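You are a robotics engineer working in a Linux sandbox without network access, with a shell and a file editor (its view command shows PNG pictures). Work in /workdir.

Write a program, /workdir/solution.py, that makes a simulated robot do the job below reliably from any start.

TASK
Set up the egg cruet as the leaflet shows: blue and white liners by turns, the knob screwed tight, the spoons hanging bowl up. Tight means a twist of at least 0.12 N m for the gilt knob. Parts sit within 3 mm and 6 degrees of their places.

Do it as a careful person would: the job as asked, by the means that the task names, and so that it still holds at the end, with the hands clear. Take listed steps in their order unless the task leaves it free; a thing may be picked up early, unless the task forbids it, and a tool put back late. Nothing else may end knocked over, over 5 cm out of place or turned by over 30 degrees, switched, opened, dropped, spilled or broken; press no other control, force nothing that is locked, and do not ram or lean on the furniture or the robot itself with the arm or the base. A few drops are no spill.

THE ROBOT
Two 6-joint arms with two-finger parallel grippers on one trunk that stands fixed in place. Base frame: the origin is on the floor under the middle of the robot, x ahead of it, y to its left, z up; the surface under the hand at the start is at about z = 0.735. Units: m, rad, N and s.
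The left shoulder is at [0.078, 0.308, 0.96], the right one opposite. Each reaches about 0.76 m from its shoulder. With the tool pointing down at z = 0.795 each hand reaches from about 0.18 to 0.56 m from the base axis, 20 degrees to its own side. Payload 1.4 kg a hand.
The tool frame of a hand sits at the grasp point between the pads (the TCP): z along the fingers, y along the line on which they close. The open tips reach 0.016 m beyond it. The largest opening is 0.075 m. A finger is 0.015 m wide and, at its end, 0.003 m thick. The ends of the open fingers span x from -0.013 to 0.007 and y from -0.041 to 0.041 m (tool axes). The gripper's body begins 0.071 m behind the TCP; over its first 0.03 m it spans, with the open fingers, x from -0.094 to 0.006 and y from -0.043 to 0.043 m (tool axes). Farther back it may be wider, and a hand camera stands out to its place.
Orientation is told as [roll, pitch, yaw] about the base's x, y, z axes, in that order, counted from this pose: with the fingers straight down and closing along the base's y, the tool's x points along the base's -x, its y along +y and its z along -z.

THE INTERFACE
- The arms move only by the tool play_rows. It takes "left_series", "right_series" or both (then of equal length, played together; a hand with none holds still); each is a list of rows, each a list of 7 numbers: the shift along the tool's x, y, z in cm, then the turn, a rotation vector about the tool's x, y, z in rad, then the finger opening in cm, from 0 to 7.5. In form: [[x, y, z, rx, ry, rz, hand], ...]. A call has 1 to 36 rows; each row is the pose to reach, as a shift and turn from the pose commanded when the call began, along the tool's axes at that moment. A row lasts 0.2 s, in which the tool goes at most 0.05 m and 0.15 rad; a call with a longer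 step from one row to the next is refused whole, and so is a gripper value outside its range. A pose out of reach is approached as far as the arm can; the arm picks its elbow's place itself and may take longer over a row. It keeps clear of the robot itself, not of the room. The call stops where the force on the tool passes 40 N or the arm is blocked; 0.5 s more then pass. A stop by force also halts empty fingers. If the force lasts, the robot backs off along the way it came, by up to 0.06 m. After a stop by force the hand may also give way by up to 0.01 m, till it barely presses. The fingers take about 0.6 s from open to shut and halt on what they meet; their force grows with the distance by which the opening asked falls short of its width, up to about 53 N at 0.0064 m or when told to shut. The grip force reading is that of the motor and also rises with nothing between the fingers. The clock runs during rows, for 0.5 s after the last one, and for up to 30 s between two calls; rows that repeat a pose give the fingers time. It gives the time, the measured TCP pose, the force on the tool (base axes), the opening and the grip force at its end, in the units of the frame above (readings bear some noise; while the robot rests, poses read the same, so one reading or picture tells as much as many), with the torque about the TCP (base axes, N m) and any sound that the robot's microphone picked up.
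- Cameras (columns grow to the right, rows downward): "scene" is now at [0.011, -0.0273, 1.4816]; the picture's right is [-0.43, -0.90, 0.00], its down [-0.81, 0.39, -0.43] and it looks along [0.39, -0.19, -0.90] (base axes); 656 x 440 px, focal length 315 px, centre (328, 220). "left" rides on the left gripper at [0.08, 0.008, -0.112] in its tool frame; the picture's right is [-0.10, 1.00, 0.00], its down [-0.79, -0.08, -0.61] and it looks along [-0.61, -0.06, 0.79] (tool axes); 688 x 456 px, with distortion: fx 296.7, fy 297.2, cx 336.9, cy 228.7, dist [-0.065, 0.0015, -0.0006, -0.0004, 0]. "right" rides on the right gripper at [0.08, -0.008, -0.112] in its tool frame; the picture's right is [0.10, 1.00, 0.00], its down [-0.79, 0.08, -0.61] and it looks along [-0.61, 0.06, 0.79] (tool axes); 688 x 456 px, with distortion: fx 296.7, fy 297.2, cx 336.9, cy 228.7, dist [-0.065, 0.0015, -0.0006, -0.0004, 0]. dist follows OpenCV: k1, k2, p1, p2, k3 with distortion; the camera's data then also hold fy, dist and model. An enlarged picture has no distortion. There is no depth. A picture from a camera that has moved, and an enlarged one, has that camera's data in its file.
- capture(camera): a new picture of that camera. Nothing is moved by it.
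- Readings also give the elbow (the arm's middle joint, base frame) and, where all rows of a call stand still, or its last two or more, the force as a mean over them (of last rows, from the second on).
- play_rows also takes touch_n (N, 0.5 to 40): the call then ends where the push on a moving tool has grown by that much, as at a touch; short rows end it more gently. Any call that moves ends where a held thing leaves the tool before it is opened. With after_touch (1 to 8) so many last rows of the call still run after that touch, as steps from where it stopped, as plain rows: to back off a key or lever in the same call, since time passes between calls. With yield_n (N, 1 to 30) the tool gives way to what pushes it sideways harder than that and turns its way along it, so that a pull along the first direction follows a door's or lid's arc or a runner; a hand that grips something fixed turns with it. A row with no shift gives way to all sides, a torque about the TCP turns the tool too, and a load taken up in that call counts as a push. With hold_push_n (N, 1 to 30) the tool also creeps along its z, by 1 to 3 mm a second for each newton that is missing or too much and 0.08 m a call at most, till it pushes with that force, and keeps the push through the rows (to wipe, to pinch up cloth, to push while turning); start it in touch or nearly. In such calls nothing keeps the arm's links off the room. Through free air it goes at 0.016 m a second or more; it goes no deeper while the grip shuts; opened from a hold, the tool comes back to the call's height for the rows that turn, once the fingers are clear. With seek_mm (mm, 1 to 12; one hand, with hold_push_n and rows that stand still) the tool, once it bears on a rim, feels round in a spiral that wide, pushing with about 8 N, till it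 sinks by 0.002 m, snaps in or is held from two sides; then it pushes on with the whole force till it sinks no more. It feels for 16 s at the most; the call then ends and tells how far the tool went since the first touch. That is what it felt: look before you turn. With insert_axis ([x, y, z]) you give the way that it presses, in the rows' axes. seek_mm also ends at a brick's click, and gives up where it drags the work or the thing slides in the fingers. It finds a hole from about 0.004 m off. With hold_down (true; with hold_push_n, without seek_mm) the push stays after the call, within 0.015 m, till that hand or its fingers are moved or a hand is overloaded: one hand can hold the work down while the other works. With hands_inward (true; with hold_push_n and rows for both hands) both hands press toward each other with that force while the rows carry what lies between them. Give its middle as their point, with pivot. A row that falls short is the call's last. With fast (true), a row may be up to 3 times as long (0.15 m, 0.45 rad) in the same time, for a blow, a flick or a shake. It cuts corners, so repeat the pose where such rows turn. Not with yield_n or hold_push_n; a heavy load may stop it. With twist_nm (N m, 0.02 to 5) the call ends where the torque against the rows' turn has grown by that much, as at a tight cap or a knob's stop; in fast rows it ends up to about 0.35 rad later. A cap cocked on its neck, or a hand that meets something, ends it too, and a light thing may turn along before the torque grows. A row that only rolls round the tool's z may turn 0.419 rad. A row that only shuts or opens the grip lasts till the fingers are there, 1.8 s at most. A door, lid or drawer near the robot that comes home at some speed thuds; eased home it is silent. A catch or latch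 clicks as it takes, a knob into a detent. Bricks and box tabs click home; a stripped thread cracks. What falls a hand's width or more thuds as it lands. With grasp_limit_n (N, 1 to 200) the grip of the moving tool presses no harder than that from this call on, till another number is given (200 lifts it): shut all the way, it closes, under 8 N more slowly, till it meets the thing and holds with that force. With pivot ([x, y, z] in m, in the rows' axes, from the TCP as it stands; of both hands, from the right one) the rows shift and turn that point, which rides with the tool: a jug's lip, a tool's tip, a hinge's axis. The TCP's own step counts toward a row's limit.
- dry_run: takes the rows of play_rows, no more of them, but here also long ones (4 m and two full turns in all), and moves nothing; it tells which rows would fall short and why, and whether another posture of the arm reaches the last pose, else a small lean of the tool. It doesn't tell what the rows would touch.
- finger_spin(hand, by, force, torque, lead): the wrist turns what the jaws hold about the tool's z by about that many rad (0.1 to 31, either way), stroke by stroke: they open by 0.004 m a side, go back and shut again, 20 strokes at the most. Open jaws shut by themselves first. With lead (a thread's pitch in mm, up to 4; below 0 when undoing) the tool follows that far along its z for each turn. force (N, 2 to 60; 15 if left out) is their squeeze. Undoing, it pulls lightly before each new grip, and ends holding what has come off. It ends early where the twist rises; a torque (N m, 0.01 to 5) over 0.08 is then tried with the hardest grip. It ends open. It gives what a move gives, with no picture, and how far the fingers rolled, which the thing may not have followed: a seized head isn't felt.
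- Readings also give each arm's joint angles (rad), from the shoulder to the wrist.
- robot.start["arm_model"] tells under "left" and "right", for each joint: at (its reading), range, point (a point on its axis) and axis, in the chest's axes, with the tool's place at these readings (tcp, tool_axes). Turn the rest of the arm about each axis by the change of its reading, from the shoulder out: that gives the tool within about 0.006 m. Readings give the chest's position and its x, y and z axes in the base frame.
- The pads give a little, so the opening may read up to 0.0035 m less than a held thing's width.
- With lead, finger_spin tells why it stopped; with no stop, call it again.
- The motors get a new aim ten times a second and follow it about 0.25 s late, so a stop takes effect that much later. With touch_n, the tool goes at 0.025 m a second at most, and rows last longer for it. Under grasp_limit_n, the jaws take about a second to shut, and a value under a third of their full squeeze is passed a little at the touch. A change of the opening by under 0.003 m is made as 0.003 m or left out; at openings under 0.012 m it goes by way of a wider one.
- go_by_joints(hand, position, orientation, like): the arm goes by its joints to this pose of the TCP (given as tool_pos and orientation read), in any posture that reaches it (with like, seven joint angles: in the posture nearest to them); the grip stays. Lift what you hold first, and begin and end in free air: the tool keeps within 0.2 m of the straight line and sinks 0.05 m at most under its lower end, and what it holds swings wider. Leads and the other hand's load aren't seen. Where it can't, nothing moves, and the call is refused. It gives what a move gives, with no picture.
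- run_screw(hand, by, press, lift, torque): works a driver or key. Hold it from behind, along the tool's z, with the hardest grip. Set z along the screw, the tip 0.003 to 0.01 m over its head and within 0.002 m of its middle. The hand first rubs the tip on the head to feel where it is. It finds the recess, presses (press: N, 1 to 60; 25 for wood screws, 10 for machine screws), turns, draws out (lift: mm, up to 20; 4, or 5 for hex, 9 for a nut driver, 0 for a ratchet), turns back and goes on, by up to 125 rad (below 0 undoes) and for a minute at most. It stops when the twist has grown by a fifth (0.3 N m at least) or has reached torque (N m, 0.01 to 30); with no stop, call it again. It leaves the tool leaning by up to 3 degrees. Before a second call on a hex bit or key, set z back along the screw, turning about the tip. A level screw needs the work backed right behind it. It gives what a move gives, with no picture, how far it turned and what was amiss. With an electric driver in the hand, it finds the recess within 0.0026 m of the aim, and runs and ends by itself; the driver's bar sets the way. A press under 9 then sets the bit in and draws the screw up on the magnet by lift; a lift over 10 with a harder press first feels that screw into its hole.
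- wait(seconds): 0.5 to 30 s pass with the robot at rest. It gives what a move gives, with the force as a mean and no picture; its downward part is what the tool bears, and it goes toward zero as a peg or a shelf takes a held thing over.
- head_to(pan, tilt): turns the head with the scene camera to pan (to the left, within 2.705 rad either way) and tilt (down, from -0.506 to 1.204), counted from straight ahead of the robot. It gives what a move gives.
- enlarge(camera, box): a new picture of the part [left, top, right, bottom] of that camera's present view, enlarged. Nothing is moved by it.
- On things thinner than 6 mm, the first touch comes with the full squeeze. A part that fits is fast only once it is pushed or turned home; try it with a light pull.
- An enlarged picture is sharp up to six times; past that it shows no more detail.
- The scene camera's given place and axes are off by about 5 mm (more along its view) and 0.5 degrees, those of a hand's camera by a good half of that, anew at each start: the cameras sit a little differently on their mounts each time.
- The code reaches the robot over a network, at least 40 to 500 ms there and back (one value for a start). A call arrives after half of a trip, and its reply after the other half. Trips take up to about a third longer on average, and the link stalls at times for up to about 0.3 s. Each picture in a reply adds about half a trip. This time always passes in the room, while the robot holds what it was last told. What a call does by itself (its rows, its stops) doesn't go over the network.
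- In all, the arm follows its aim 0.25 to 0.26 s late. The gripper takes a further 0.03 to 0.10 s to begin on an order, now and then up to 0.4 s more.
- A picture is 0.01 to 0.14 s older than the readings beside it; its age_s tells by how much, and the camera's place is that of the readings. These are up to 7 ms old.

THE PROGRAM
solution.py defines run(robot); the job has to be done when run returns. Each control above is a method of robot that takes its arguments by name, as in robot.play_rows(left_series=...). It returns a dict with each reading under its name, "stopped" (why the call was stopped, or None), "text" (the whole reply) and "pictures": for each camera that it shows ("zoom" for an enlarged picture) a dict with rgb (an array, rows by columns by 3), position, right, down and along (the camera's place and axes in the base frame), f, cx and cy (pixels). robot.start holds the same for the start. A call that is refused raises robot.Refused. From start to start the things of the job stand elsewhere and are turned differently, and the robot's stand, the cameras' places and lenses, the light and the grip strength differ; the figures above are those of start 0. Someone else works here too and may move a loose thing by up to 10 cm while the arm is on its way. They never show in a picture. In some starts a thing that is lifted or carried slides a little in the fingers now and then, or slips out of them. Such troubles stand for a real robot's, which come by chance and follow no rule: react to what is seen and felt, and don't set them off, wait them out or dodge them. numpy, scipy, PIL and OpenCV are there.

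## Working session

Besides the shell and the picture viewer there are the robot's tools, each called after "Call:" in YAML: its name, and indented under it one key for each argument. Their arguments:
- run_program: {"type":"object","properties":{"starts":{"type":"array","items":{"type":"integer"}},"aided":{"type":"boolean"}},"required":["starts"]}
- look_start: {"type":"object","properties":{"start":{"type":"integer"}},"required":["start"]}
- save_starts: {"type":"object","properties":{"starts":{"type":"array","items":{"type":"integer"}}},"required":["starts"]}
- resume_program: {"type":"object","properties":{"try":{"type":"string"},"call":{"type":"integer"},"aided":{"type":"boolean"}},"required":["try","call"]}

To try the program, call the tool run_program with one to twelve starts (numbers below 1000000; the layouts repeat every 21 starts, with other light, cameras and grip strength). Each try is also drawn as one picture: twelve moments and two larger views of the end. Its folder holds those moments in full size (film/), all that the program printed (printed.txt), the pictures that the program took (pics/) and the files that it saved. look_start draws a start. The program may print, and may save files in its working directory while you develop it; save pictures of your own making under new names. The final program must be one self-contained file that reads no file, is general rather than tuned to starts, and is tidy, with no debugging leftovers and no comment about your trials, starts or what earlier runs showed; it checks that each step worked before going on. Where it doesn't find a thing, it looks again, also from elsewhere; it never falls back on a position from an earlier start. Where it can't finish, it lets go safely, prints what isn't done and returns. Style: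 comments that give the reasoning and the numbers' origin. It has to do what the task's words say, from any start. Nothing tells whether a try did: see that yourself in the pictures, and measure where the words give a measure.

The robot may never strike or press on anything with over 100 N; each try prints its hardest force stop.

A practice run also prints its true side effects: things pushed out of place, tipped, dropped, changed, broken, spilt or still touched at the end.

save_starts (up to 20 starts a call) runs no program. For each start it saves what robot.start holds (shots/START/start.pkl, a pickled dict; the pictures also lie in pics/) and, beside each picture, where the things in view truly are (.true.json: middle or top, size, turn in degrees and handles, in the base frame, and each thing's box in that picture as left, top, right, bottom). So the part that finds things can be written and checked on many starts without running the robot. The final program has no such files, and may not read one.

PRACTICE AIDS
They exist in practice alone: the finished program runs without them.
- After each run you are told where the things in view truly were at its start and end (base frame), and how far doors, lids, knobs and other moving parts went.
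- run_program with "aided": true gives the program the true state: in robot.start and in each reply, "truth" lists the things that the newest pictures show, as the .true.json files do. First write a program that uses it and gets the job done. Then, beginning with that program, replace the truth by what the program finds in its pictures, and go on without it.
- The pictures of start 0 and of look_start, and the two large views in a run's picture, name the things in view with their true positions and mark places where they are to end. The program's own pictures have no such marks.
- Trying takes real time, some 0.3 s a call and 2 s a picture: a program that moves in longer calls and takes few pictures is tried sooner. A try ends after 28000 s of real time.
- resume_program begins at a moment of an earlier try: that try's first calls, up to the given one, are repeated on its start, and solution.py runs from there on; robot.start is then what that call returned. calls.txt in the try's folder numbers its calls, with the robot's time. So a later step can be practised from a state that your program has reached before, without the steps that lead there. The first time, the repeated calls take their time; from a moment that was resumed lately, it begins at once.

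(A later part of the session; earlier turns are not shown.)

```bash
cd /workdir && cat src/e_arm.py src/f_plan.py
```

```text
# ---------------------------------------------------------------- keeping clear

class Terrain:
    """The heights of all things over a grid. Each counts as solid down to the table, so that
    whatever is clear of it at one height is clear all the way up."""

    CELL, LAYERS = 2 * MM, 14
    CORNER, SIZE = np.array([-0.2, -0.9]), (650, 900)

    def __init__(self, things, floor):
        self.floor = floor
        heights = np.zeros(self.SIZE, np.float32)
        for thing in things:
            points = carry(thing.pose, thing.shape.cloud)
            np.maximum.at(heights.ravel(), self.cells(points), np.float32(points[:, 2]))
        layers = []
        for k in range(self.LAYERS):  # crosses and squares by turns widen it evenly all round
            form = cv2.MORPH_CROSS if k % 2 else cv2.MORPH_RECT
            heights = cv2.dilate(heights, cv2.getStructuringElement(form, (3, 3))) + self.CELL
            layers.append(heights.ravel())
        self.layers = np.stack(layers, 1)

    def cells(self, points):
        index = ((points[..., :2] - self.CORNER) / self.CELL).astype(int)
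        return np.ravel_multi_index((index[..., 0], index[..., 1]), self.SIZE, mode="clip")

    def room(self, poses, cloud):
        """For each pose of the cloud, its least distance from the things (up to 28 mm) and from the
        floor. What lies at or beyond the TCP is meant to come near the floor."""
        points = cloud @ poses[:, :3, :3].transpose(0, 2, 1) + poses[:, None, :3, 3]
        free = (points[..., 2:] > self.layers[self.cells(points)]).all(1).sum(1) * self.CELL
        above = points[..., 2] - self.floor + np.where(cloud[:, 2] > -0.012, 0.012, 0)
        return np.minimum(free, above.min(1))


@cache
def hand_cloud(millimetres):
    """Points on the hand, closer together on the fingers, which pass nearest to things."""
    coarse, fine = (hand_shape(millimetres).surface(spacing) for spacing in (0.016, 0.006))
    return np.vstack([coarse, fine[fine[:, 2] > -0.035]])


def crowding(room):
    """The cost of passing this near to a thing: the hand's place is sure to a few mm only."""
    return np.exp(-room / (5 * MM))


# ---------------------------------------------------------------- one arm with its hand and camera

class Arm:
    """Moves one hand in the world's frame. The joints' readings are off by constant angles, and the
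    camera sits a little askew; both are worked out from sightings of known points."""

    # Expected errors: six joints, the arm's footing (shift and tilt), the camera (shift and turn).
    ERRORS = np.r_[[0.04] * 6, [8 * MM] * 3, [0.005] * 3, [3 * MM] * 3, [0.005] * 3]

    def __init__(self, robot, side):
        self.robot, self.side, start = robot, side, robot.start
        self.model = self.chain = Chain(start, side)
        self.lens = start["pictures"][side]
        self.read(start)
        self.aim, self.opening = self.q, min(self.width, 0.075)
        self.told_mount = self.mount = inv(self.model.forward(self.q)[0]) @ camera_of(self.lens)
        self.errors, self.sightings, self.seen_tcp = np.zeros(len(self.ERRORS)), [], None

    def read(self, reply):
        axes = Rotation.from_euler("xyz", reply[self.side + "_orientation"]).as_matrix()
        self.q = self.model.inverse(pose(reply[self.side + "_tool_pos"], axes @ FINGERS_DOWN))[0][0]
        self.width, self.reply = reply[self.side + "_grip_width"], reply

    @property
    def tool(self):
        return self.chain.forward(self.q)[0]

    @property
    def aimed(self):
        return self.chain.forward(self.aim)[0]

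    @property
    def solids(self):
        """What of the hand can hide things from its camera: the fingers."""
        return hand_shape(round(self.width / MM)).at(self.tool)[len(PALM):]

    # ------------------------------------------------------------ seeing and calibrating

    def look(self, points, margin=0.01):
        """An enlargement of the hand camera's picture round the points."""
        seen = carry(inv(self.tool @ self.mount), points)
        slopes, spare = seen[:, :2] / seen[:, 2:], margin / seen[:, 2:]
        slopes = np.clip(np.vstack([slopes - spare, slopes + spare]), -1.2, 1.2)
        slopes *= 1 + self.lens["dist"][0] * np.sum(slopes ** 2, 1, keepdims=True)
        picture = enlargement(self.robot, self.side, self.lens, slopes)
        self.q = self.model.inverse(camera_of(picture) @ inv(self.told_mount))[0][0]
        return View(picture, self.tool @ self.mount)

    def with_errors(self, errors):
        centre = pose(self.model.points[0])
        footing = centre @ nudged(np.eye(4), errors[6:12]) @ inv(centre)
        return Chain(self.robot.start, self.side, errors[:6], footing), nudged(self.told_mount, errors[12:])

    def calibrate(self, seen=(), true=(), spread=1.0 * MM):
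        """Learns that the points which the camera now places at `seen` really lie at `true`."""
        for a, b in zip(seen, true):
            self.sightings.append((self.q, carry(inv(self.tool @ self.mount), a), b, spread))
        q, seen, true, spread = map(np.array, zip(*self.sightings))

        def misses(scaled):
            chain, mount = self.with_errors(scaled * self.ERRORS)
            cameras = chain.forward(q) @ mount
            miss = (cameras[:, :3, :3] @ seen[..., None])[..., 0] + cameras[:, :3, 3] - true
            tcp = [] if self.seen_tcp is None else carry(mount, self.seen_tcp) / (0.1 * MM)
            return np.r_[(miss / spread[:, None]).ravel(), tcp, scaled]

        self.errors = self.ERRORS * least_squares(misses, self.errors / self.ERRORS, loss="soft_l1",
                                                  f_scale=2, max_nfev=30).x
        self.chain, self.mount = self.with_errors(self.errors)

    # ------------------------------------------------------------ moving

    def play(self, postures, step, **options):
        """Plays a path of postures in rows of at most `step` (m), gently at both ends. Rows count
        from the pose last commanded, which is kept as self.aim. Gives the reason of a stop."""
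        path = self.model.forward(np.vstack([self.aim, postures]))
        moves = np.array([difference(b, a) for a, b in zip(path, path[1:])])
        lengths = np.r_[0, np.cumsum(np.maximum(np.linalg.norm(moves[:, :3], axis=1) / step,
                                                np.linalg.norm(moves[:, 3:], axis=1) / 0.11) + 1e-9)]
        count = int(np.ceil(lengths[-1]))
        marks = np.r_[0.35, np.arange(1, count), count - 0.35, count] * lengths[-1] / count
        rows = np.transpose([np.interp(marks, lengths, joint)
                             for joint in np.vstack([self.aim, postures]).T])
        for part in np.array_split(rows, -(-len(rows) // 36)):
            series = [[float(v) for v in (*T[:3, 3] * 100, *rotvec(T[:3, :3]), self.opening * 100)]
                      for T in inv(self.model.forward(self.aim)[0]) @ self.model.forward(part)]
            self.read(self.robot.play_rows(**{self.side + "_series": series}, **options))
            self.aim = self.q if self.reply["stopped"] else part[-1]
            if self.reply["stopped"]:
                break
        return self.reply["stopped"]

    def line(self, start, goal):
        """Postures along the straight way from one pose to another, as far as they are in reach."""
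        change = difference(goal, start)
        count = int(max(np.linalg.norm(change[:3]) / 0.01, np.linalg.norm(change[3:]) / 0.08)) + 1
        return self.chain.inverse([nudged(start, change * (k + 1) / count) for k in range(count)])[0]

    def glide(self, goal, step=0.012, **options):
        return self.play(self.line(self.aimed, goal), step, **options)

    def sink(self, goal, step=0.008, **options):
        """Goes down to the goal from a pose that was itself reached going down. The joints' friction
        leaves the hand about as far off its aim each time, so the aim is counted from the hand."""
        self.aim = self.q
        return self.glide(goal, step, **options)

    def jaws(self, opening, **options):
        self.opening = float(np.clip(opening, 0, 0.075))
        row = [0.0] * 6 + [self.opening * 100]
        self.read(self.robot.play_rows(**{self.side + "_series": [row]}, **options))

    def travel(self, goal, terrain, load=np.zeros((0, 3))):
        """Goes up, across by the joints, and down to the goal, as high as the things in between
        call for. `load` are the points of what the hand holds."""
        cloud = np.vstack([hand_cloud(round(max(self.width, self.opening) / MM)), load])
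        start, rises, best = self.aimed, (0.0, 0.025, 0.055, 0.09, 0.13, 0.18), (np.inf, 0, None)
        ups, downs = ([self.line(T, shifted(T, rise * UP)) for rise in rises] for T in (start, goal))
        up_rooms, down_rooms = ([terrain.room(self.chain.forward(q), cloud) for q in lines]
                                for lines in (ups, downs))
        for i, j in sorted(np.ndindex(len(rises), len(rises)), key=sum):
            cost = 3 * (rises[i] + rises[j])
            if j > 0 and cost < best[0]:
                across = np.linspace(ups[i][-1], downs[j][-1], 30)
                rooms = terrain.room(self.chain.forward(across), cloud)
                cost += 5 * crowding(rooms).mean() + 5 * crowding(rooms.min())
                least = min(rooms.min(), up_rooms[i][-1], down_rooms[j][-1])
                path = np.vstack([ups[i], across, downs[j][::-1], self.chain.inverse(goal)[0]])
                best = min(best, (cost, least, path), key=lambda option: option[0])
        if best[1] <= 0:
            raise Trouble(f"the {self.side} hand has no clear way")
        stop = self.play(best[2], 0.03)
        if stop:
            raise Trouble(f"the {self.side} hand was stopped on its way ({stop})")


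def enlargement(robot, camera, lens, slopes):
    """The camera's picture enlarged round the given directions, but not past its sharpness."""
    size = np.array(lens["rgb"].shape[1::-1])
    pixels = np.clip(slopes * lens["f"] + [lens["cx"], lens["cy"]], 0, size)
    half = size / 2 * np.clip(np.max(np.ptp(pixels, axis=0) / size), 1 / 6, 1)
    middle = np.clip((pixels.min(0) + pixels.max(0)) / 2, half, size - half)
    corners = [int(round(v)) for v in (*(middle - half), *(middle + half))]
    return robot.enlarge(camera=camera, box=corners)["pictures"]["zoom"]


# ---------------------------------------------------------------- choosing hand and grip

PAD = np.array([-1, 0, 10]) * MM  # the middle of the pads' last 12 mm, in the tool frame
TIP_CORNERS = np.array([[-5, 0, 16], [7, 0, 16]]) * MM
JAW_PLAY = 14 * MM  # the jaws come down this much wider than the thing

# width: between the pads; height: of PAD on the axis; lowest: the tips stay above it; squeeze (N);
# alike: how many of the 24 TURNS about its axis leave it as good as unchanged
Handling = namedtuple("Handling", "width height lowest squeeze alike")
LINER_HANDLING = Handling(41.2 * MM, 30 * MM, 23 * MM, 20, 24)
HANDLING = {
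    CUP: Handling(45.2 * MM, 36 * MM, 0.0, 25, 24),
    BLUE_LINER: LINER_HANDLING,
    WHITE_LINER: LINER_HANDLING,
    RING: Handling(28 * MM, 13 * MM, 8 * MM, 40, 6),
    KNOB: Handling(27 * MM, 27 * MM, 0.0, 30, 24),
    SPOON: Handling(22 * MM, 95 * MM, 0.0, 25, 24),
}
PITCHES = np.arange(-180, 180, 5) * DEG  # of the fingers against the thing's axis
TURNS = spun(np.arange(24) * 15 * DEG)

# A spoon's bowl is pinched flat (it turns itself into line from 45 degrees off) or else by its
# edges, which hold it less firmly; between the two it would squirm out.
SPOON_TURN_COSTS = np.tile([0.3, 0.4, np.inf, 0.1, 0.03, 0, 0, 0, 0.03, 0.1, np.inf, 0.4], 2)

Place = namedtuple("Place", "pose entry seat")  # where a part is, or is to go; seat may be None
Plan = namedtuple("Plan", "cost arm thing grip place")  # grip: the tool's pose in the thing's frame


def grip_at(shape, pitch):
    """The tool's pose on an upright thing, closing along its y and pitched about that line."""
    handling, R = HANDLING[shape], leaning(0, pitch)
    below = -((TIP_CORNERS - PAD) @ R[2]).min()
    return pose(max(handling.height, handling.lowest + below) * UP - R @ PAD, R)


@cache
def all_grips(shape):
    """By pitch and turn."""
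    return TURNS[None] @ np.array([grip_at(shape, pitch) for pitch in PITCHES])[:, None]


def pose_costs(arm, shape, tools, entry, terrain):
    """How good each tool pose is to come down to from above `entry`: inf if it can't be done. Far
    from things and from the end of reach is good, and so are level jaws and a straight wrist."""
    costs = np.full(tools.shape[:-2], np.inf)
    fine = (np.abs(tools[..., 2, 1]) < 0.3) & (tools[..., 2, 2] < -0.49)
    if fine.any():
        raised = tools[fine]
        raised[:, 2, 3] += max(entry + 0.015, 0.035)
        (q, low), (_, high) = arm.chain.inverse(tools[fine]), arm.chain.inverse(raised)
        reserve = np.minimum(low, high)
        costs[fine] = (np.exp(-np.maximum(reserve, 0) / (8 * MM)) + 3 * raised[:, 2, 1] ** 2
                       + 0.4 * (1 + raised[:, 2, 2]) + 0.02 * q[:, 5] ** 2
                       + 0.05 * (q[:, 4] - np.pi / 2) ** 2 + np.where(reserve > 3 * MM, 0, np.inf))
    fine = np.isfinite(costs)
    if fine.any():
        room = terrain.room(tools[fine], hand_cloud(round((HANDLING[shape].width + JAW_PLAY) / MM)))
        costs[fine] += np.where(room > 3 * MM, 3 * crowding(room), np.inf)
    return costs


def grip_costs(arms, shape, place, terrain, taking=False):
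    """The cost of each grip on a thing at this place: by arm, pitch, turn that comes to the same,
    and turn that doesn't."""
    tools = place.pose @ all_grips(shape)
    costs = np.array([pose_costs(arm, shape, tools, place.entry, terrain) for arm in arms])
    if taking and shape is SPOON and tilt_of(place.pose) < 45 * DEG:
        costs += SPOON_TURN_COSTS
    return costs.reshape(len(arms), len(PITCHES), HANDLING[shape].alike, -1)


def move_costs(starts, ends):
    """For each pair of places, the cost of the best grip that suits both."""
    starts, ends = (np.min(costs, axis=3).reshape(len(costs), -1) for costs in (starts, ends))
    return (starts[:, None] + ends).min(2)


def best_plan(arms, thing, start, end, place):
    costs = start + end.min(2, keepdims=True)
    arm, pitch, turn_ = np.unravel_index(np.argmin(costs), (len(arms), len(PITCHES), len(TURNS)))
    return Plan(costs.min(), arms[arm], thing, all_grips(thing.shape)[pitch, turn_], place)
```

```bash
cd /workdir && cat src/g_job.py src/z_dev.py
```

```text
# ---------------------------------------------------------------- the job

def parking_pose(arm):
    """Beside its own shoulder, where the arm hides nothing of the table from the head."""
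    way = np.sign(arm.model.points[0][1])
    return pose([0.12, 0.53 * way, 0.97], leaning(1.3 * way, 0.1))


class Job:
    def __init__(self, robot):
        self.robot, self.scene = robot, Scene(robot)
        self.arms = [Arm(robot, side) for side in ("left", "right")]

    def terrain(self, *without):
        floor = self.scene.floor if self.scene.stand else 0.735 - TABLE + MAT
        return Terrain([thing for thing in self.scene.things if thing not in without], floor)

    def park(self, arm):
        if np.linalg.norm(difference(arm.aimed, parking_pose(arm))) > 0.15:
            arm.travel(parking_pose(arm), self.terrain())

    # ------------------------------------------------------------ finding the hand by the stand

    def sight_stand(self, arm, view, window, others=()):
        """Where the stand with all that sits on it seems to be from this hand. Each such sight also
        improves the arm's calibration; the answer is given in the improved frame."""
        stand, seated = self.scene.stand, [t for t in self.scene.things if t.seated]
        whole = Shape("cruet", STAND.pieces + [piece for thing in seated if thing.shape is not SPOON
                                               for piece in thing.shape.at(inv(stand.pose) @ thing.pose)])
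        others = solids(self.scene.things, stand, *seated) + arm.solids + list(others)
        tilt = min(0.07, 4 * window)
        guesses = stand.pose @ spun(np.arange(-int(tilt / 0.03), int(tilt / 0.03) + 1) * 0.03)
        match = locate(view, whole, guesses, (window, window, 0.6 * window), doubt(window, tilt), others)
        if match.score < 0.35:
            raise Trouble(f"the {arm.side} hand can't make out the stand")
        marks, before = polar(0.078, np.arange(3) * 120 * DEG, 0.02), view.camera
        arm.calibrate(carry(match.pose, marks), carry(stand.pose, marks))
        view.camera = arm.tool @ arm.mount
        return view.camera @ inv(before) @ match.pose

    def viewpoints(self, arm, count):
        """Tool poses from which the camera sees the stand, with postures as unlike as may be."""
        middle = self.scene.stand.pose[:3, 3] + 0.02 * UP
        bearing, poses = np.arctan2(*(middle - arm.model.points[0])[1::-1]), []
        for swing, pitch, slant, far in product(range(-75, 76, 15), range(0, 41, 10), (35, 45, 55),
                                                (0.27, 0.31, 0.35)):
            if 8 < slant - pitch < 38:  # the stand then shows between or beyond the fingertips
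                R, heading = leaning(bearing + swing * DEG, pitch * DEG), bearing + swing * DEG
                eye = middle + far * polar(-np.sin(slant * DEG), heading, np.cos(slant * DEG))
                poses.append(pose(eye - R @ arm.mount[:3, 3], R))
        poses = np.array(poses)
        q, reserve = arm.chain.inverse(poses)
        fine = (reserve > 0.01) & (poses[:, 2, 3] > middle[2] + 0.06)
        fine &= self.terrain().room(poses, hand_cloud(75)) > 0.027
        if not fine.any():
            raise Trouble(f"the {arm.side} hand can't get a view of the stand")
        poses, q = poses[fine], q[fine] * [1, 1, 1, 1, 1, 0.4]
        chosen = [np.argmax(poses[:, 2, 3])]  # the highest first, while the hand's place is unsure
        while len(chosen) < count:
            chosen.append(np.argmax(np.linalg.norm(q[:, None] - q[chosen], axis=2).min(1)))
        return poses[chosen]

    def calibrate(self, arm):
        """Looks at the stand from several sides. The same pictures show the fingertips, which tell
        where the camera sits on the hand."""
        sights = []
        for goal in self.viewpoints(arm, 4):
            arm.travel(goal, self.terrain())
            rim = carry(self.scene.stand.pose, polar(0.105, np.arange(12) * 30 * DEG))
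            tips = carry(arm.tool, box((-0.02, 0.01), (-0.045, 0.045), (0.016,)))
            window = 0.04 if not sights else 0.02
            view = arm.look(np.vstack([rim, tips]), window)
            self.sight_stand(arm, view, window)
            sights.append((view, arm.width))
        for view, _ in sights:
            view.camera = arm.mount
        lines, spread = finger_lines(arm.width), doubt(4 * MM, 0.002)
        shifts = lattice(1.5 * MM, 9 * MM, 9 * MM, 10 * MM)
        scores = sum(view.scan(lines, np.eye(4), shifts, 1.5 * MM) for view, _ in sights)
        fingers = fit([(view, []) for view, _ in sights], lines, pose(shifts[np.argmax(scores)]),
                      2 * MM, np.eye(4), spread)
        arm.seen_tcp = carry(inv(arm.mount), fingers.pose[:3, 3])
        arm.calibrate()

    # ------------------------------------------------------------ taking and setting down

    def take(self, plan):
        """Hovers, looks, comes down, grips and lifts."""
        arm, thing, handling = plan.arm, plan.thing, HANDLING[plan.thing.shape]
        arm.opening = handling.width + JAW_PLAY
        arm.travel(shifted(thing.pose @ plan.grip, 0.04 * UP), self.terrain())
        view = arm.look(carry(thing.pose, thing.shape.cloud[::20]), 0.025)
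        others = solids(self.scene.things, thing) + arm.solids
        match = locate(view, thing.shape, [thing.pose], (0.018, 0.018, 0.012), doubt(0.008, 0.04), others)
        if match.score < 0.4:
            raise Trouble(f"the {thing.shape.name} is not where it was")
        grasp = match.pose @ plan.grip
        arm.sink(shifted(grasp, 0.02 * UP))
        if arm.sink(grasp, touch_n=12) and arm.tool[2, 3] > grasp[2, 3] + 3 * MM:
            raise Trouble(f"the fingers met something on their way down to the {thing.shape.name}")
        arm.jaws(0, grasp_limit_n=handling.squeeze)
        if abs(arm.width - handling.width) > 5 * MM and thing.shape is not SPOON:
            raise Trouble(f"the {thing.shape.name} is not between the fingers")
        self.scene.things.remove(thing)
        held = inv(arm.tool) @ match.pose
        held[1, 3] -= carry(held, handling.height * UP)[1]  # the jaws have centred it
        arm.glide(shifted(arm.aimed, (handling.lift + 0.03) * UP), 0.006)
        return held

    def sight_held(self, arm, view, shape, held):
        """How the thing sits in the fingers. The pads keep it centred, but it may slide or swing."""
        spread = doubt([4 * MM, 1 * MM, 4 * MM], [0.03, 0.1, 0.05], arm.tool[:3, :3])
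        match = locate(view, shape, [arm.tool @ held], (0.006, 0.006, 0.006), spread, arm.solids)
        if match.score < 0.2:
            raise Trouble(f"the {shape.name} can't be made out in the fingers")
        return inv(arm.tool) @ match.pose

    def seat(self, plan, held):
        arm, shape, handling = plan.arm, plan.thing.shape, HANDLING[plan.thing.shape]
        stand = self.scene.stand.pose
        place = inv(stand) @ plan.goal
        load = carry(held, shape.surface(0.008))
        arm.travel(shifted(plan.goal @ inv(held), (handling.entry + 0.018) * UP), self.terrain(), load)
        for gap in (0.009, 0.003):
            marks = carry(stand, polar(0.09, np.arange(12) * 30 * DEG))
            marks = marks[flat(marks - plan.goal[:3, 3]) < 0.11]
            view = arm.look(np.vstack([marks, carry(arm.tool, load)]), 0.015)
            seen = self.sight_stand(arm, view, 0.006, shape.at(arm.tool @ held))
            held = self.sight_held(arm, view, shape, held)
            goal = seen @ place @ inv(held)
            arm.sink(shifted(goal, (handling.entry + gap) * UP), 0.003)
        arm.sink(shifted(goal, -1.5 * MM * UP), touch_n=8)
        short = arm.tool[2, 3] - goal[2, 3]
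        arm.jaws(arm.width + JAW_PLAY)
        arm.glide(shifted(arm.aimed, 0.035 * UP))
        self.scene.things.append(Thing(shape, plan.goal, seated=True))
        return short

    def plan_for(self, thing, seat):
        handling, terrain = HANDLING[thing.shape], self.terrain(thing)
        hosts = [t for t in self.scene.things if flat(t.pose[:3, 3] - seat[:3, 3]) < 0.01]
        there = self.terrain(thing, *hosts)
        goals = seat @ spun(np.arange(handling.alike) * 2 * np.pi / handling.alike)
        plans = [plan_move(arm, thing, goals, np.arange(-25, 56, 5) * DEG, terrain, there, handling.entry)
                 for arm in self.arms]
        return min(filter(None, plans), key=lambda plan: plan.cost, default=None)

    def fill(self, seats):
        seats = [(shape, self.scene.stand.pose @ place) for shape, place in seats]
        while seats:
            self.scene.survey()
            loose = self.scene.loose(*{shape for shape, _ in seats})
            ways = [[flat(thing.middle - seat[:3, 3]) ** 2 + (thing.shape is not shape)
                     for shape, seat in seats] for thing in loose]
            plans = [(self.plan_for(loose[i], seats[j][1]), j) for i, j in zip(*linear_sum_assignment(ways))]
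            plan, j = min((p for p in plans if p[0]), key=lambda p: p[0].cost)
            try:
                self.seat(plan, self.take(plan))
                del seats[j]
            except Trouble as trouble:
                print(trouble)
                if "where it was" not in str(trouble):
                    raise
            self.park(plan.arm)

    def prepare(self):
        for arm in self.arms:
            self.park(arm)
        self.scene.find_fixtures()
        self.scene.survey()
        for arm in self.arms:
            self.calibrate(arm)
            self.park(arm)

    def run(self):
        self.prepare()
        self.fill([(CUP, place) for place in PEG_PLACES])


def run(robot):
    Job(robot).run()


# ================================================================ development only
import pickle, time, traceback
np.set_printoptions(precision=4, suppress=True, linewidth=170)
_LOG = open('log.txt', 'w'); _REC = []; _STATE = dict(depth=0, n=0, t0=time.time(), job=None)
def log(*a): print('[%3d %5.0f]' % (_STATE['n'], time.time() - _STATE['t0']), *a, file=_LOG, flush=True)
def ptxt(T): return '%s t%.1f y%.0f' % ((T[:3, 3] * 1000).round(1), tilt_of(T) / DEG, yaw_of(T) / DEG)
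def dtxt(A, B): d = difference(A, B); return '%s %s' % ((d[:3] * 1000).round(1), (d[3:] / DEG).round(1))
def _registry():
    out = {}
    for name in ('STAND', 'CUP', 'BLUE_LINER', 'RING', 'KNOB', 'SPOON', 'RACK', 'LEAFLET', 'DECK'):
        for i, (s, _) in enumerate(globals()[name].pieces): out.setdefault(id(s), (name, i))
    for i, (s, _) in enumerate(hand_shape(0).pieces): out[id(s)] = ('hand', i)
    return out
_REG = _registry()
_view_init = View.__init__
def _vi(self, picture, camera): _view_init(self, picture, camera); self.picture = picture
View.__init__ = _vi
_locate = locate
def locate(view, shape, guesses, window, spread, others=(), tries=3):
    m = _locate(view, shape, guesses, window, spread, others, tries)
    if view.size[0] < 700 and 'along' in view.picture:
        hand = view.camera[2, 3] < 1.3
        if not hasattr(view, 'jpg'): view.jpg = cv2.imencode('.jpg', view.picture['rgb'], [1, 97, cv2.IMWRITE_JPEG_SAMPLING_FACTOR, cv2.IMWRITE_JPEG_SAMPLING_FACTOR_444])[1]
        _REC.append(dict(n=_STATE['n'], jpg=view.jpg, lens={k: view.picture[k] for k in ('f', 'cx', 'cy')}, camera=view.camera.copy(), name=shape.name, hand=hand,
                         pieces=[(_REG.get(id(s)), T) for s, T in shape.pieces], guesses=np.array(guesses), window=window, spread=spread, tries=tries,
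                         others=[(_REG.get(id(s)), T) for s, T in others], pose=m.pose, score=m.score, tag=_STATE.get('tag')))
        if hand: log('  #%d %s %.2f' % (len(_REC) - 1, shape.name, m.score), dtxt(m.pose, guesses[len(guesses) // 2]))
    return m
def _wrap(cls, name, after=None, before=None):
    f = getattr(cls, name)
    def g(self, *a, **k):
        if before: before(self, *a, **k)
        r = f(self, *a, **k)
        if after: after(self, r, *a, **k)
        return r
    setattr(cls, name, g)
def _moved(tag):
    return lambda s, r, goal, *a, **k: log(' ', tag, s.side[0], 'err', dtxt(s.tool, goal), 'F', s.reply[s.side + '_force'], 'w %.1f' % (s.width * 1000), s.reply['stopped'] or '')
_wrap(Arm, 'glide', _moved('glide')); _wrap(Arm, 'travel', _moved('travel'))
_wrap(Arm, 'jaws', lambda s, r, *a, **k: log('  jaws', 'w %.1f' % (s.width * 1000), 'f', s.reply[s.side + '_grasp_force'], 'F', s.reply[s.side + '_force']))
_wrap(Job, 'calibrate', lambda s, r, arm: log('CAL', arm.side, (arm.errors[:6] / DEG).round(1), (arm.errors[6:9] * 1000).round(1), (arm.errors[12:15] * 1000).round(1)))
def _plan(s, p, *a, **k):
    _STATE['tag'] = 'take'
    log('TAKE', p.thing.shape.name, p.arm.side, 'cost %.2f' % p.cost, ptxt(p.thing.pose), 'pitch %.0f' % (np.arccos(-p.grip[2, 2]) / DEG), '->', ptxt(p.goal))
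_wrap(Job, 'take', before=_plan)
_wrap(Job, 'seat', lambda s, r, *a: log('SEATED', r), lambda s, *a: _STATE.update(tag='seat'))
def _surveyed(s, r):
    old = _STATE.get('known', []); _STATE['known'] = list(s.things)
    log('SURVEY missing', {k.name: v for k, v in s.missing().items()}, 'new', '; '.join(t.shape.name + ptxt(t.pose) for t in s.loose(*KIT) if t not in old and (old or t.shape is KNOB or tilt_of(t.pose) > 0.1)))
_wrap(Scene, 'survey', _surveyed)
class _Robot:
    def __init__(s, r): s.r = r; s.start = r.start; s.Refused = r.Refused
    def __getattr__(s, name):
        def f(**k):
            r = getattr(s.r, name)(**k); _STATE['n'] += name != 'dry_run'; _STATE['reply'] = r
            if r.get('truth'): _STATE['truth'] = r['truth']
            extra = [l for l in r['text'].split('\n') if any(w in l.lower() for w in ('sound', 'heard', 'short', 'slip', 'left the', 'touch', 'stop', 'sank', 'felt'))]
            if extra: log('   TEXT', name, extra)
            return r
        return f
_run = run
def run(robot):
    try: (globals().get('experiment') or _run)(_Robot(robot))
    except Exception: log(traceback.format_exc()); print(traceback.format_exc()[-300:])
    finally: log('END'); pickle.dump(_REC, open('rec.pkl', 'wb'))
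```

```bash
cd /workdir && cat src/z_exp.py fake.py brief.py rec.py dev.py feas.py; ls runs; ls shots shots/3; cat tab.py; python tab.py 2>&1 | head -50
```

```text
def experiment(robot):
    def show(tag,r): log(tag,r['time_s'],r['right_tool_pos'],r['right_orientation'],r['right_force'],r['right_torque'],r['right_grip_width'],r['right_grasp_force'],r['right_joint angles'][-1],r.get('fingers rolled'),r.get('strokes'),r['stopped'])
    show('start',robot.start); log([k for k in robot.start])
    show('wait',robot.wait(seconds=2))
    show('shut',robot.play_rows(right_series=[[0,0,0,0,0,0,0]],grasp_limit_n=15))
    show('open',robot.play_rows(right_series=[[0,0,0,0,0,0,3.5]]))
    for k in (dict(by=0.5),dict(by=0.5),dict(by=0.5,lead=1),dict(by=0.5,lead=1,torque=0.2),dict(by=2.0),dict(by=2.0,lead=1)):
        show(str(k),robot.finger_spin(hand='right',**k))
"""Kinematic stand-in for the robot: exercises planning and travel without pictures."""
import sys,os,types
os.chdir('/tmp')
src=open('/workdir/solution.py').read()
M=types.ModuleType('sol'); exec(compile(src,'/workdir/solution.py','exec'),M.__dict__)
os.chdir('/workdir')
import numpy as np,pickle,json,glob
from scipy.spatial.transform import Rotation
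from vis import *
pose,turn,UP,DEG=M.pose,M.turn,M.UP,M.DEG
def layout(s):
    tr=json.load(open(glob.glob(f'shots/{s}/pics/*scene.true.json')[0]))['things']
    for f in glob.glob(f'shots/{s}/pics/*.true.json'):
        for t in json.load(open(f))['things']:
            if not any(np.allclose(t['centre'],u['centre']) for u in tr): tr.append(t)
    try: tr=pickle.load(open(f'runs/008_start{s}/log.pkl','rb'))[0]['truth']
    except: pass
    sp=min([t['centre'] for t in tr if t['name']=='egg spoon'],key=lambda c:c[1]); S=pose([sp[0]-0.129,sp[1]-0.11,0.759])
    rack=pose([sp[0],sp[1]+0.125,0.743]); things=[M.Thing(M.STAND,S),M.Thing(M.RACK,rack)]+[M.Thing(M.SPOON,rack@p) for p in M.SLOT_PLACES]
    for t in tr:
        sh={'silver':M.CUP,'blue':M.BLUE_LINER,'white':M.WHITE_LINER,'spoon':M.RING}.get(t['name'].split()[0])
        if sh: things.append(M.Thing(sh,pose([*t['centre'][:2],t['foot_top_z'][0]+(0.005 if t['tilt'] else 0)],turn((t['yaw']+30)*DEG*UP))))
    return S,things
class Fake:
    class Refused(Exception): pass
    def __init__(s,k):
        s.start=pickle.load(open(f'shots/{k}/start.pkl','rb')); s.state={a:b for a,b in s.start.items() if a!='pictures'}; s.state.update(stopped=None,text='')
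        s.T={h:pose(s.start[h+'_tool_pos'],rpy2R(s.start[h+'_orientation'])) for h in ('left','right')}; s.width=0.045; s.rows=0
    def play_rows(s,**k):
        for h in ('left','right'):
            if h+'_series' in k:
                rows=np.array(k[h+'_series']); assert len(rows)<=36 and rows[:,6].max()<=7.5 and rows[:,6].min()>=0
                full=np.vstack([np.zeros(7),rows]); s.rows+=len(rows)
                assert np.linalg.norm(np.diff(full[:,:3],axis=0),axis=1).max()<=5,'step'
                r=Rotation.from_rotvec(full[:,3:6]); assert (r[:-1].inv()*r[1:]).magnitude().max()<=0.15,'turn'
                s.T[h]=s.T[h]@pose(rows[-1,:3]/100,turn(rows[-1,3:6]))
                s.state[h+'_tool_pos']=s.T[h][:3,3].copy(); s.state[h+'_orientation']=Rotation.from_matrix(s.T[h][:3,:3]@R0).as_euler('xyz')
                s.state[h+'_grip_width']=rows[-1,6]/100 if rows[-1,6]>0 else s.width
        return dict(s.state)
    def __getattr__(s,n): return lambda **k: dict(s.state)
class FV:
    def __init__(s,c): s.camera=c
    def scan(s,shape,T,shifts,*a): return -np.linalg.norm(shifts,axis=1)
def go(k):
    S,things=layout(k); r=Fake(k)
    M.locate=lambda view,shape,guesses,window,spread,others=(),tries=3: M.Match(guesses[len(guesses)//2],0.9,spread*0.01)
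    M.fit=lambda sights,shape,T,reach,expected,spread: M.Match(T,0.9,spread*0.01)
    M.Arm.look=lambda s,*a,**k: FV(s.tool@s.mount)
    def fx(s): s.things+=things; s.stand,s.rack=things[:2]
    M.Scene.find_fixtures=fx; M.Scene.survey=lambda s:None
    take=M.Job.take
    def tk(s,plan,*a,**k): r.width=M.HANDLING[plan.thing.shape].width; return take(s,plan,*a,**k)
    M.Job.take=tk; M.run(r); M.Job.take=take
    return r
if __name__=='__main__':
    for k in sys.argv[1:]: print(k,go(int(k)).rows)
import sys,glob,re
# one line per part from the run logs
for d in sorted(glob.glob('/workdir/runs/%s*'%sys.argv[1])):
    print('==',d.split('/')[-1]); cur=''
    for l in open(d+'/log.txt'):
        m=re.match(r'\[ *(\d+) +(\d+)\] +(.*)',l)
        if not m:
            if 'Error' in l or 'Trouble:' in l: print(cur); cur=''; print('  ',l.strip()[:200])
            continue
        n,t,x=m.groups()
        if x.startswith('TAKE'):
            if cur: print(cur)
            w=re.match(r'TAKE (.*) (left|right) cost (\S+) .* pitch (\S+)',x); cur='%s %s %s c%s p%s'%(n,w[1],w[2][0],w[3],w[4])
        elif x.startswith('#') and cur: cur+=' '+re.match(r'#\d+ \D*(\S+)',x)[1][1:]
        elif x.startswith('SEATED'): cur+=' short %.1f'%(1000*float(x.split()[1]))
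        elif x.startswith('TEXT'): cur+=' !'+('touch' if 'as much as was asked' in x else x[5:150])
        elif x.startswith('SURVEY') and not re.match(r'SURVEY missing \{\} new *$',x): print(cur); cur=''; print('  ',n,x[:200])
        elif x.startswith('NOTE'): cur+=' |'+x[5:160]
        elif x.startswith('END'): print(cur); print('  END',n,'calls',t,'s')
import sys
from dev import *
def piece(key):
    if key is None: return None
    name,i=key
    return (hand_shape(0) if name=='hand' else globals()[name]).pieces[i][0]
def load(run): return pickle.load(open(glob.glob('/workdir/runs/%s*/rec.pkl'%run)[0],'rb'))
def unpack(r):
    pic=dict(r['lens'],rgb=cv2.imdecode(r['jpg'],1))
    view=View(pic,r['camera'])
    shape=Shape(r['name'],[(piece(k),T) for k,T in r['pieces'] if k is not None])
    others=[(piece(k),T) for k,T in r['others'] if k is not None]
    return view,shape,others
def show(r,guess=True,size=None):
    view,shape,others=unpack(r); im=None
    if guess: im=draw(view,[(shape,r['guesses'][len(r['guesses'])//2])],None,col=(0,160,255),others=others)
    im=draw(view,[(shape,r['pose'])],im,others=others)
    return im
if __name__=='__main__':
    R=load(sys.argv[1]); ims=[]
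    guess='-g' in sys.argv
    ids=[a for a in sys.argv[2:] if a[0]!='-']
    for k in ids:
        r=R[int(k)]; im=show(r,guess)
        cv2.putText(im,'#%s %s %.2f'%(k,r['name'],r['score']),(5,22),0,0.7,(255,255,0),2)
        ims.append(cv2.resize(im,(688,456)))
    n=1 if len(ims)==1 else 2 if len(ims)<=4 else 3
    while len(ims)%n: ims.append(np.zeros_like(ims[0]))
    im=np.vstack([np.hstack(ims[i:i+n]) for i in range(0,len(ims),n)])
    if n==3: im=cv2.resize(im,None,fx=0.75,fy=0.75,interpolation=cv2.INTER_AREA)
    cv2.imwrite('pics/r.png',im[...,::-1])
import glob,pickle,json,time,sys
for f in sorted(glob.glob('/workdir/src/[a-x]_*.py')): exec(compile(open(f).read(),f,'exec'))
from vis import grid,loadpic
np.set_printoptions(precision=4,suppress=True,linewidth=170)
def draw(view,items,im=None,k=1,col=(255,0,0),others=()):
    if im is None:
        im=np.clip(view.layers[...,:3],0,255).astype(np.uint8)
        if k!=1: im=cv2.resize(im,None,fx=k,fy=k,interpolation=cv2.INTER_CUBIC)
        im=np.ascontiguousarray(im)
    for shape,T in items:
        P,N,t=view.outline(shape,T,others)
        for p in (view.pixels(carry(T,P))+0.5)*k-0.5: cv2.circle(im,(int(round(p[0]*16)),int(round(p[1]*16))),12,col,-1,cv2.LINE_AA,4)
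    return im
def crop(view,im,P,half,k=1,out=300):
    p=(view.pixels(P)+0.5)*k; h=int(half*view.pixels_per_metre(P)*k)
    return cv2.resize(cv2.getRectSubPix(im,(2*h,2*h),(float(p[0]),float(p[1]))),(out,out),interpolation=cv2.INTER_AREA if 2*h>out else cv2.INTER_CUBIC)
def ptxt(T): return '%s tilt %.1f yaw %.1f'%((T[:3,3]*1000).round(1),tilt_of(T)/DEG,yaw_of(T)/DEG)
from dev import *
class R: pass
def layout(s):
    tr=json.load(open(glob.glob(f'shots/{s}/pics/*scene.true.json')[0]))['things']
    for f in glob.glob(f'shots/{s}/pics/*.true.json'):
        for t in json.load(open(f))['things']:
            if not any(np.allclose(t['centre'],u['centre']) for u in tr): tr.append(t)
    try: tr=pickle.load(open(f'runs/008_start{s}/log.pkl','rb'))[0]['truth']
    except: pass
    sp=min([t['centre'] for t in tr if t['name']=='egg spoon'],key=lambda c:c[1]); S=pose([sp[0]-0.129,sp[1]-0.11,0.759])
    rack=pose([sp[0],sp[1]+0.125,0.743]); things=[Thing(STAND,S),Thing(RACK,rack),Thing(DECK,np.eye(4))]+[Thing(SPOON,rack@p) for p in SLOT_PLACES]
    for t in tr:
        sh={'silver':CUP,'blue':BLUE_LINER,'white':WHITE_LINER,'spoon':RING}.get(t['name'].split()[0])
        if sh: things.append(Thing(sh,pose([*t['centre'][:2],t['foot_top_z'][0]+(0.005 if t['tilt'] else 0)],turn((t['yaw']+30)*DEG*UP))))
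    r=R(); r.start=pickle.load(open(f'shots/{s}/start.pkl','rb'))
    return S,things,[Arm(r,'left'),Arm(r,'right')]
def desc(p):
    if p is None: return 'NONE'
    return '%s%+.0f/%.1f'%(p.arm.side[0],np.arcsin(np.hypot(*p.grip[:2,2]))/DEG,p.cost)
if __name__=='__main__':
  P=np.arange(-25,56,5)*DEG
  for s in range(20):
    t0=time.time(); S,things,arms=layout(s); out=[]; hosts={}
    rnd=lambda T,n:T@spun(np.arange(n)*2*np.pi/n)
    for stage,seats in (('cup',[(CUP,S@p) for p in PEG_PLACES]),('liner',[((BLUE_LINER,WHITE_LINER)[k%2],S@shifted(p,0.02*UP)) for k,p in enumerate(PEG_PLACES)]),('ring',[(RING,shifted(S,0.084*UP))]),('spoon',[(SPOON,S@shifted(p,0.016*UP)) for p in HOLE_PLACES])):
        out.append('| '+stage); seats=list(enumerate(seats))
        if stage=='spoon': things.append(Thing(KNOB,shifted(S,0.103*UP)))
        while seats:
            loose=[t for t in things if t.shape in [x[1][0] for x in seats] and not hasattr(t,'done')]
            if not loose: break
            C=np.array([[flat(t.pose[:3,3]-T[:3,3])**2+(t.shape is not sh) for k,(sh,T) in seats] for t in loose]); best=[]
            for i,j in zip(*linear_sum_assignment(C)):
                t=loose[i]; k,(sh,T)=seats[j]; here=Terrain([x for x in things if x is not t],0.743)
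                there=Terrain([x for x in things if x is not t and x is not hosts.get(k)],0.743) if stage=='liner' else here
                if stage=='ring': there=Terrain([x for x in things if x is not t and x.shape is not STAND],0.743)
                n=6 if sh is RING else 24
                pl=[p for p in (plan_move(a,t,rnd(T,n),P,here,there,HANDLING[sh].entry) for a in arms) if p]
                best.append((min(pl,key=lambda p:p.cost) if pl else None,t,j))
            p,t,j=min(best,key=lambda b:b[0].cost if b[0] else 99); k,(sh,T)=seats.pop(j)
            out.append(desc(p)+('(%.2f,%.2f)'%tuple(t.pose[:2,3]) if p is None or p.cost>1.5 else '')); t.pose=T; t.done=True
            if sh is CUP: hosts[k]=t
    print(s,S[:2,3].round(2),' '.join(out),'%.0fs'%(time.time()-t0))
002_start1
003_start4
004_start4
005_start4
006_start4
007_start4
008_start0
008_start1
008_start11
008_start12
008_start14
008_start16
008_start17
008_start19
008_start2
008_start3
008_start5
008_start7
009_start0
009_start13
009_start16
009_start8
010_start4
011_start4
012_start4
013_start4
014_start4
015_start3
015_start4
016_start3
016_start4
017_start4
018_start4
shots:
0
1
10
11
12
13
14
15
16
17
18
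19
2
3
4
5
6
7
8
9

shots/3:
pics
start.pkl
import json,sys
for s in range(20):
    seen={}
    for c in ['scene','right','left']:
        d=json.load(open(f'shots/{s}/pics/000_{c}.true.json'))
        for t in d['things']:
            seen[(t['name'],tuple(t['centre']))]=t
    print('start',s)
    for k in sorted(seen):
        t=seen[k]; print('   ',t['name'],t['centre'],t['size'] if s==0 else '',t['yaw'],t['tilt'],t['foot_top_z'],{a:b for a,b in t.items() if a not in('name','centre','size','yaw','tilt','foot_top_z','box')} or '')
start 0
    blue china liner [0.38, -0.465, 0.76] [0.041, 0.041, 0.035] -89.0 0 [0.743, 0.778] 
    blue china liner [0.391, -0.053, 0.76] [0.041, 0.041, 0.035] -50.0 0 [0.743, 0.778] 
    blue china liner [0.413, 0.122, 0.76] [0.041, 0.041, 0.035] -49.0 0 [0.743, 0.778] 
    egg spoon [0.499, -0.093, 0.798] [0.022, 0.012, 0.111] -90.0 1 [0.743, 0.854] 
    egg spoon [0.499, -0.043, 0.798] [0.022, 0.012, 0.111] -90.0 1 [0.743, 0.854] 
    egg spoon [0.499, 0.007, 0.798] [0.022, 0.012, 0.111] -90.0 1 [0.743, 0.854] 
    silver egg cup [0.221, -0.368, 0.76] [0.045, 0.045, 0.043] 91.0 14 [0.734, 0.787] 
    silver egg cup [0.25, -0.496, 0.764] [0.045, 0.045, 0.043] -165.0 0 [0.743, 0.786] 
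    silver egg cup [0.277, 0.1, 0.764] [0.045, 0.045, 0.043] -38.0 0 [0.743, 0.786] 
    silver egg cup [0.292, 0.008, 0.764] [0.045, 0.045, 0.043] 151.0 0 [0.743, 0.786] 
    silver egg cup [0.316, -0.451, 0.764] [0.045, 0.045, 0.043] 89.0 0 [0.743, 0.786] 
    silver egg cup [0.579, 0.005, 0.756] [0.045, 0.045, 0.043] 98.0 0 [0.735, 0.778] 
    spoon ring [0.516, -0.397, 0.752] [0.1, 0.1, 0.019] -136.0 0 [0.743, 0.762] 
    white china liner [0.31, -0.351, 0.76] [0.041, 0.041, 0.035] -82.0 0 [0.743, 0.778] 
    white china liner [0.375, -0.537, 0.76] [0.041, 0.041, 0.035] -90.0 0 [0.743, 0.778] 
    white china liner [0.439, 0.046, 0.76] [0.041, 0.041, 0.035] 31.0 0 [0.743, 0.778] 
start 1
    blue china liner [0.357, 0.391, 0.76]  97.0 0 [0.743, 0.778] 
    blue china liner [0.379, -0.266, 0.76]  120.0 0 [0.743, 0.778] 
    blue china liner [0.455, 0.177, 0.76]  12.0 0 [0.743, 0.778] 
    egg spoon [0.549, 0.107, 0.798]  -90.0 1 [0.743, 0.854] 
    egg spoon [0.549, 0.157, 0.798]  -90.0 1 [0.743, 0.854] 
    egg spoon [0.549, 0.207, 0.798]  -90.0 1 [0.743, 0.854] 
    silver egg cup [0.269, -0.264, 0.76]  1.0 14 [0.734, 0.786] 
    silver egg cup [0.316, -0.187, 0.764]  43.0 0 [0.743, 0.786] 
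    silver egg cup [0.349, 0.267, 0.764]  -25.0 0 [0.743, 0.786] 
    silver egg cup [0.499, 0.264, 0.764]  17.0 0 [0.743, 0.786] 
    silver egg cup [0.603, 0.118, 0.764]  -69.0 0 [0.743, 0.786] 
    silver egg cup [0.641, -0.045, 0.756]  52.0 0 [0.735, 0.778] 
    spoon ring [0.535, -0.213, 0.752]  -90.0 0 [0.743, 0.762] 
    white china liner [0.425, -0.173, 0.76]  -90.0 0 [0.743, 0.778] 
    white china liner [0.425, 0.249, 0.76]  -90.0 0 [0.743, 0.778] 
    white china liner [0.463, -0.311, 0.76]  -6.0 0 [0.743, 0.778] 
start 2
    blue china liner [0.384, 0.23, 0.76]  19.0 0 [0.743, 0.778] 
    blue china liner [0.404, -0.387, 0.76]  21.0 0 [0.743, 0.778] 
    blue china liner [0.491, 0.006, 0.76]  106.0 0 [0.743, 0.778] 
    egg spoon [0.549, -0.043, 0.798]  -90.0 1 [0.743, 0.854] 
    egg spoon [0.549, 0.007, 0.798]  -90.0 1 [0.743, 0.854] 
    egg spoon [0.549, 0.057, 0.798]  -90.0 1 [0.743, 0.854] 
    silver egg cup [0.333, -0.325, 0.764]  83.0 0 [0.743, 0.786] 
    silver egg cup [0.335, -0.487, 0.764]  -90.0 0 [0.743, 0.786] 
    silver egg cup [0.335, 0.017, 0.764]  -90.0 0 [0.743, 0.786] 
    silver egg cup [0.356, 0.134, 0.764]  100.0 0 [0.743, 0.786] 
    silver egg cup [0.408, -0.003, 0.764]  -58.0 0 [0.743, 0.786] 
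    silver egg cup [0.644, -0.242, 0.756]  -23.0 0 [0.735, 0.778] 
    spoon ring [0.535, -0.363, 0.752]  -90.0 0 [0.743, 0.762] 
    white china liner [0.396, -0.323, 0.76]  -91.0 0 [0.743, 0.778] 
    white china liner [0.425, -0.487, 0.76]  -90.0 0 [0.743, 0.778] 
```

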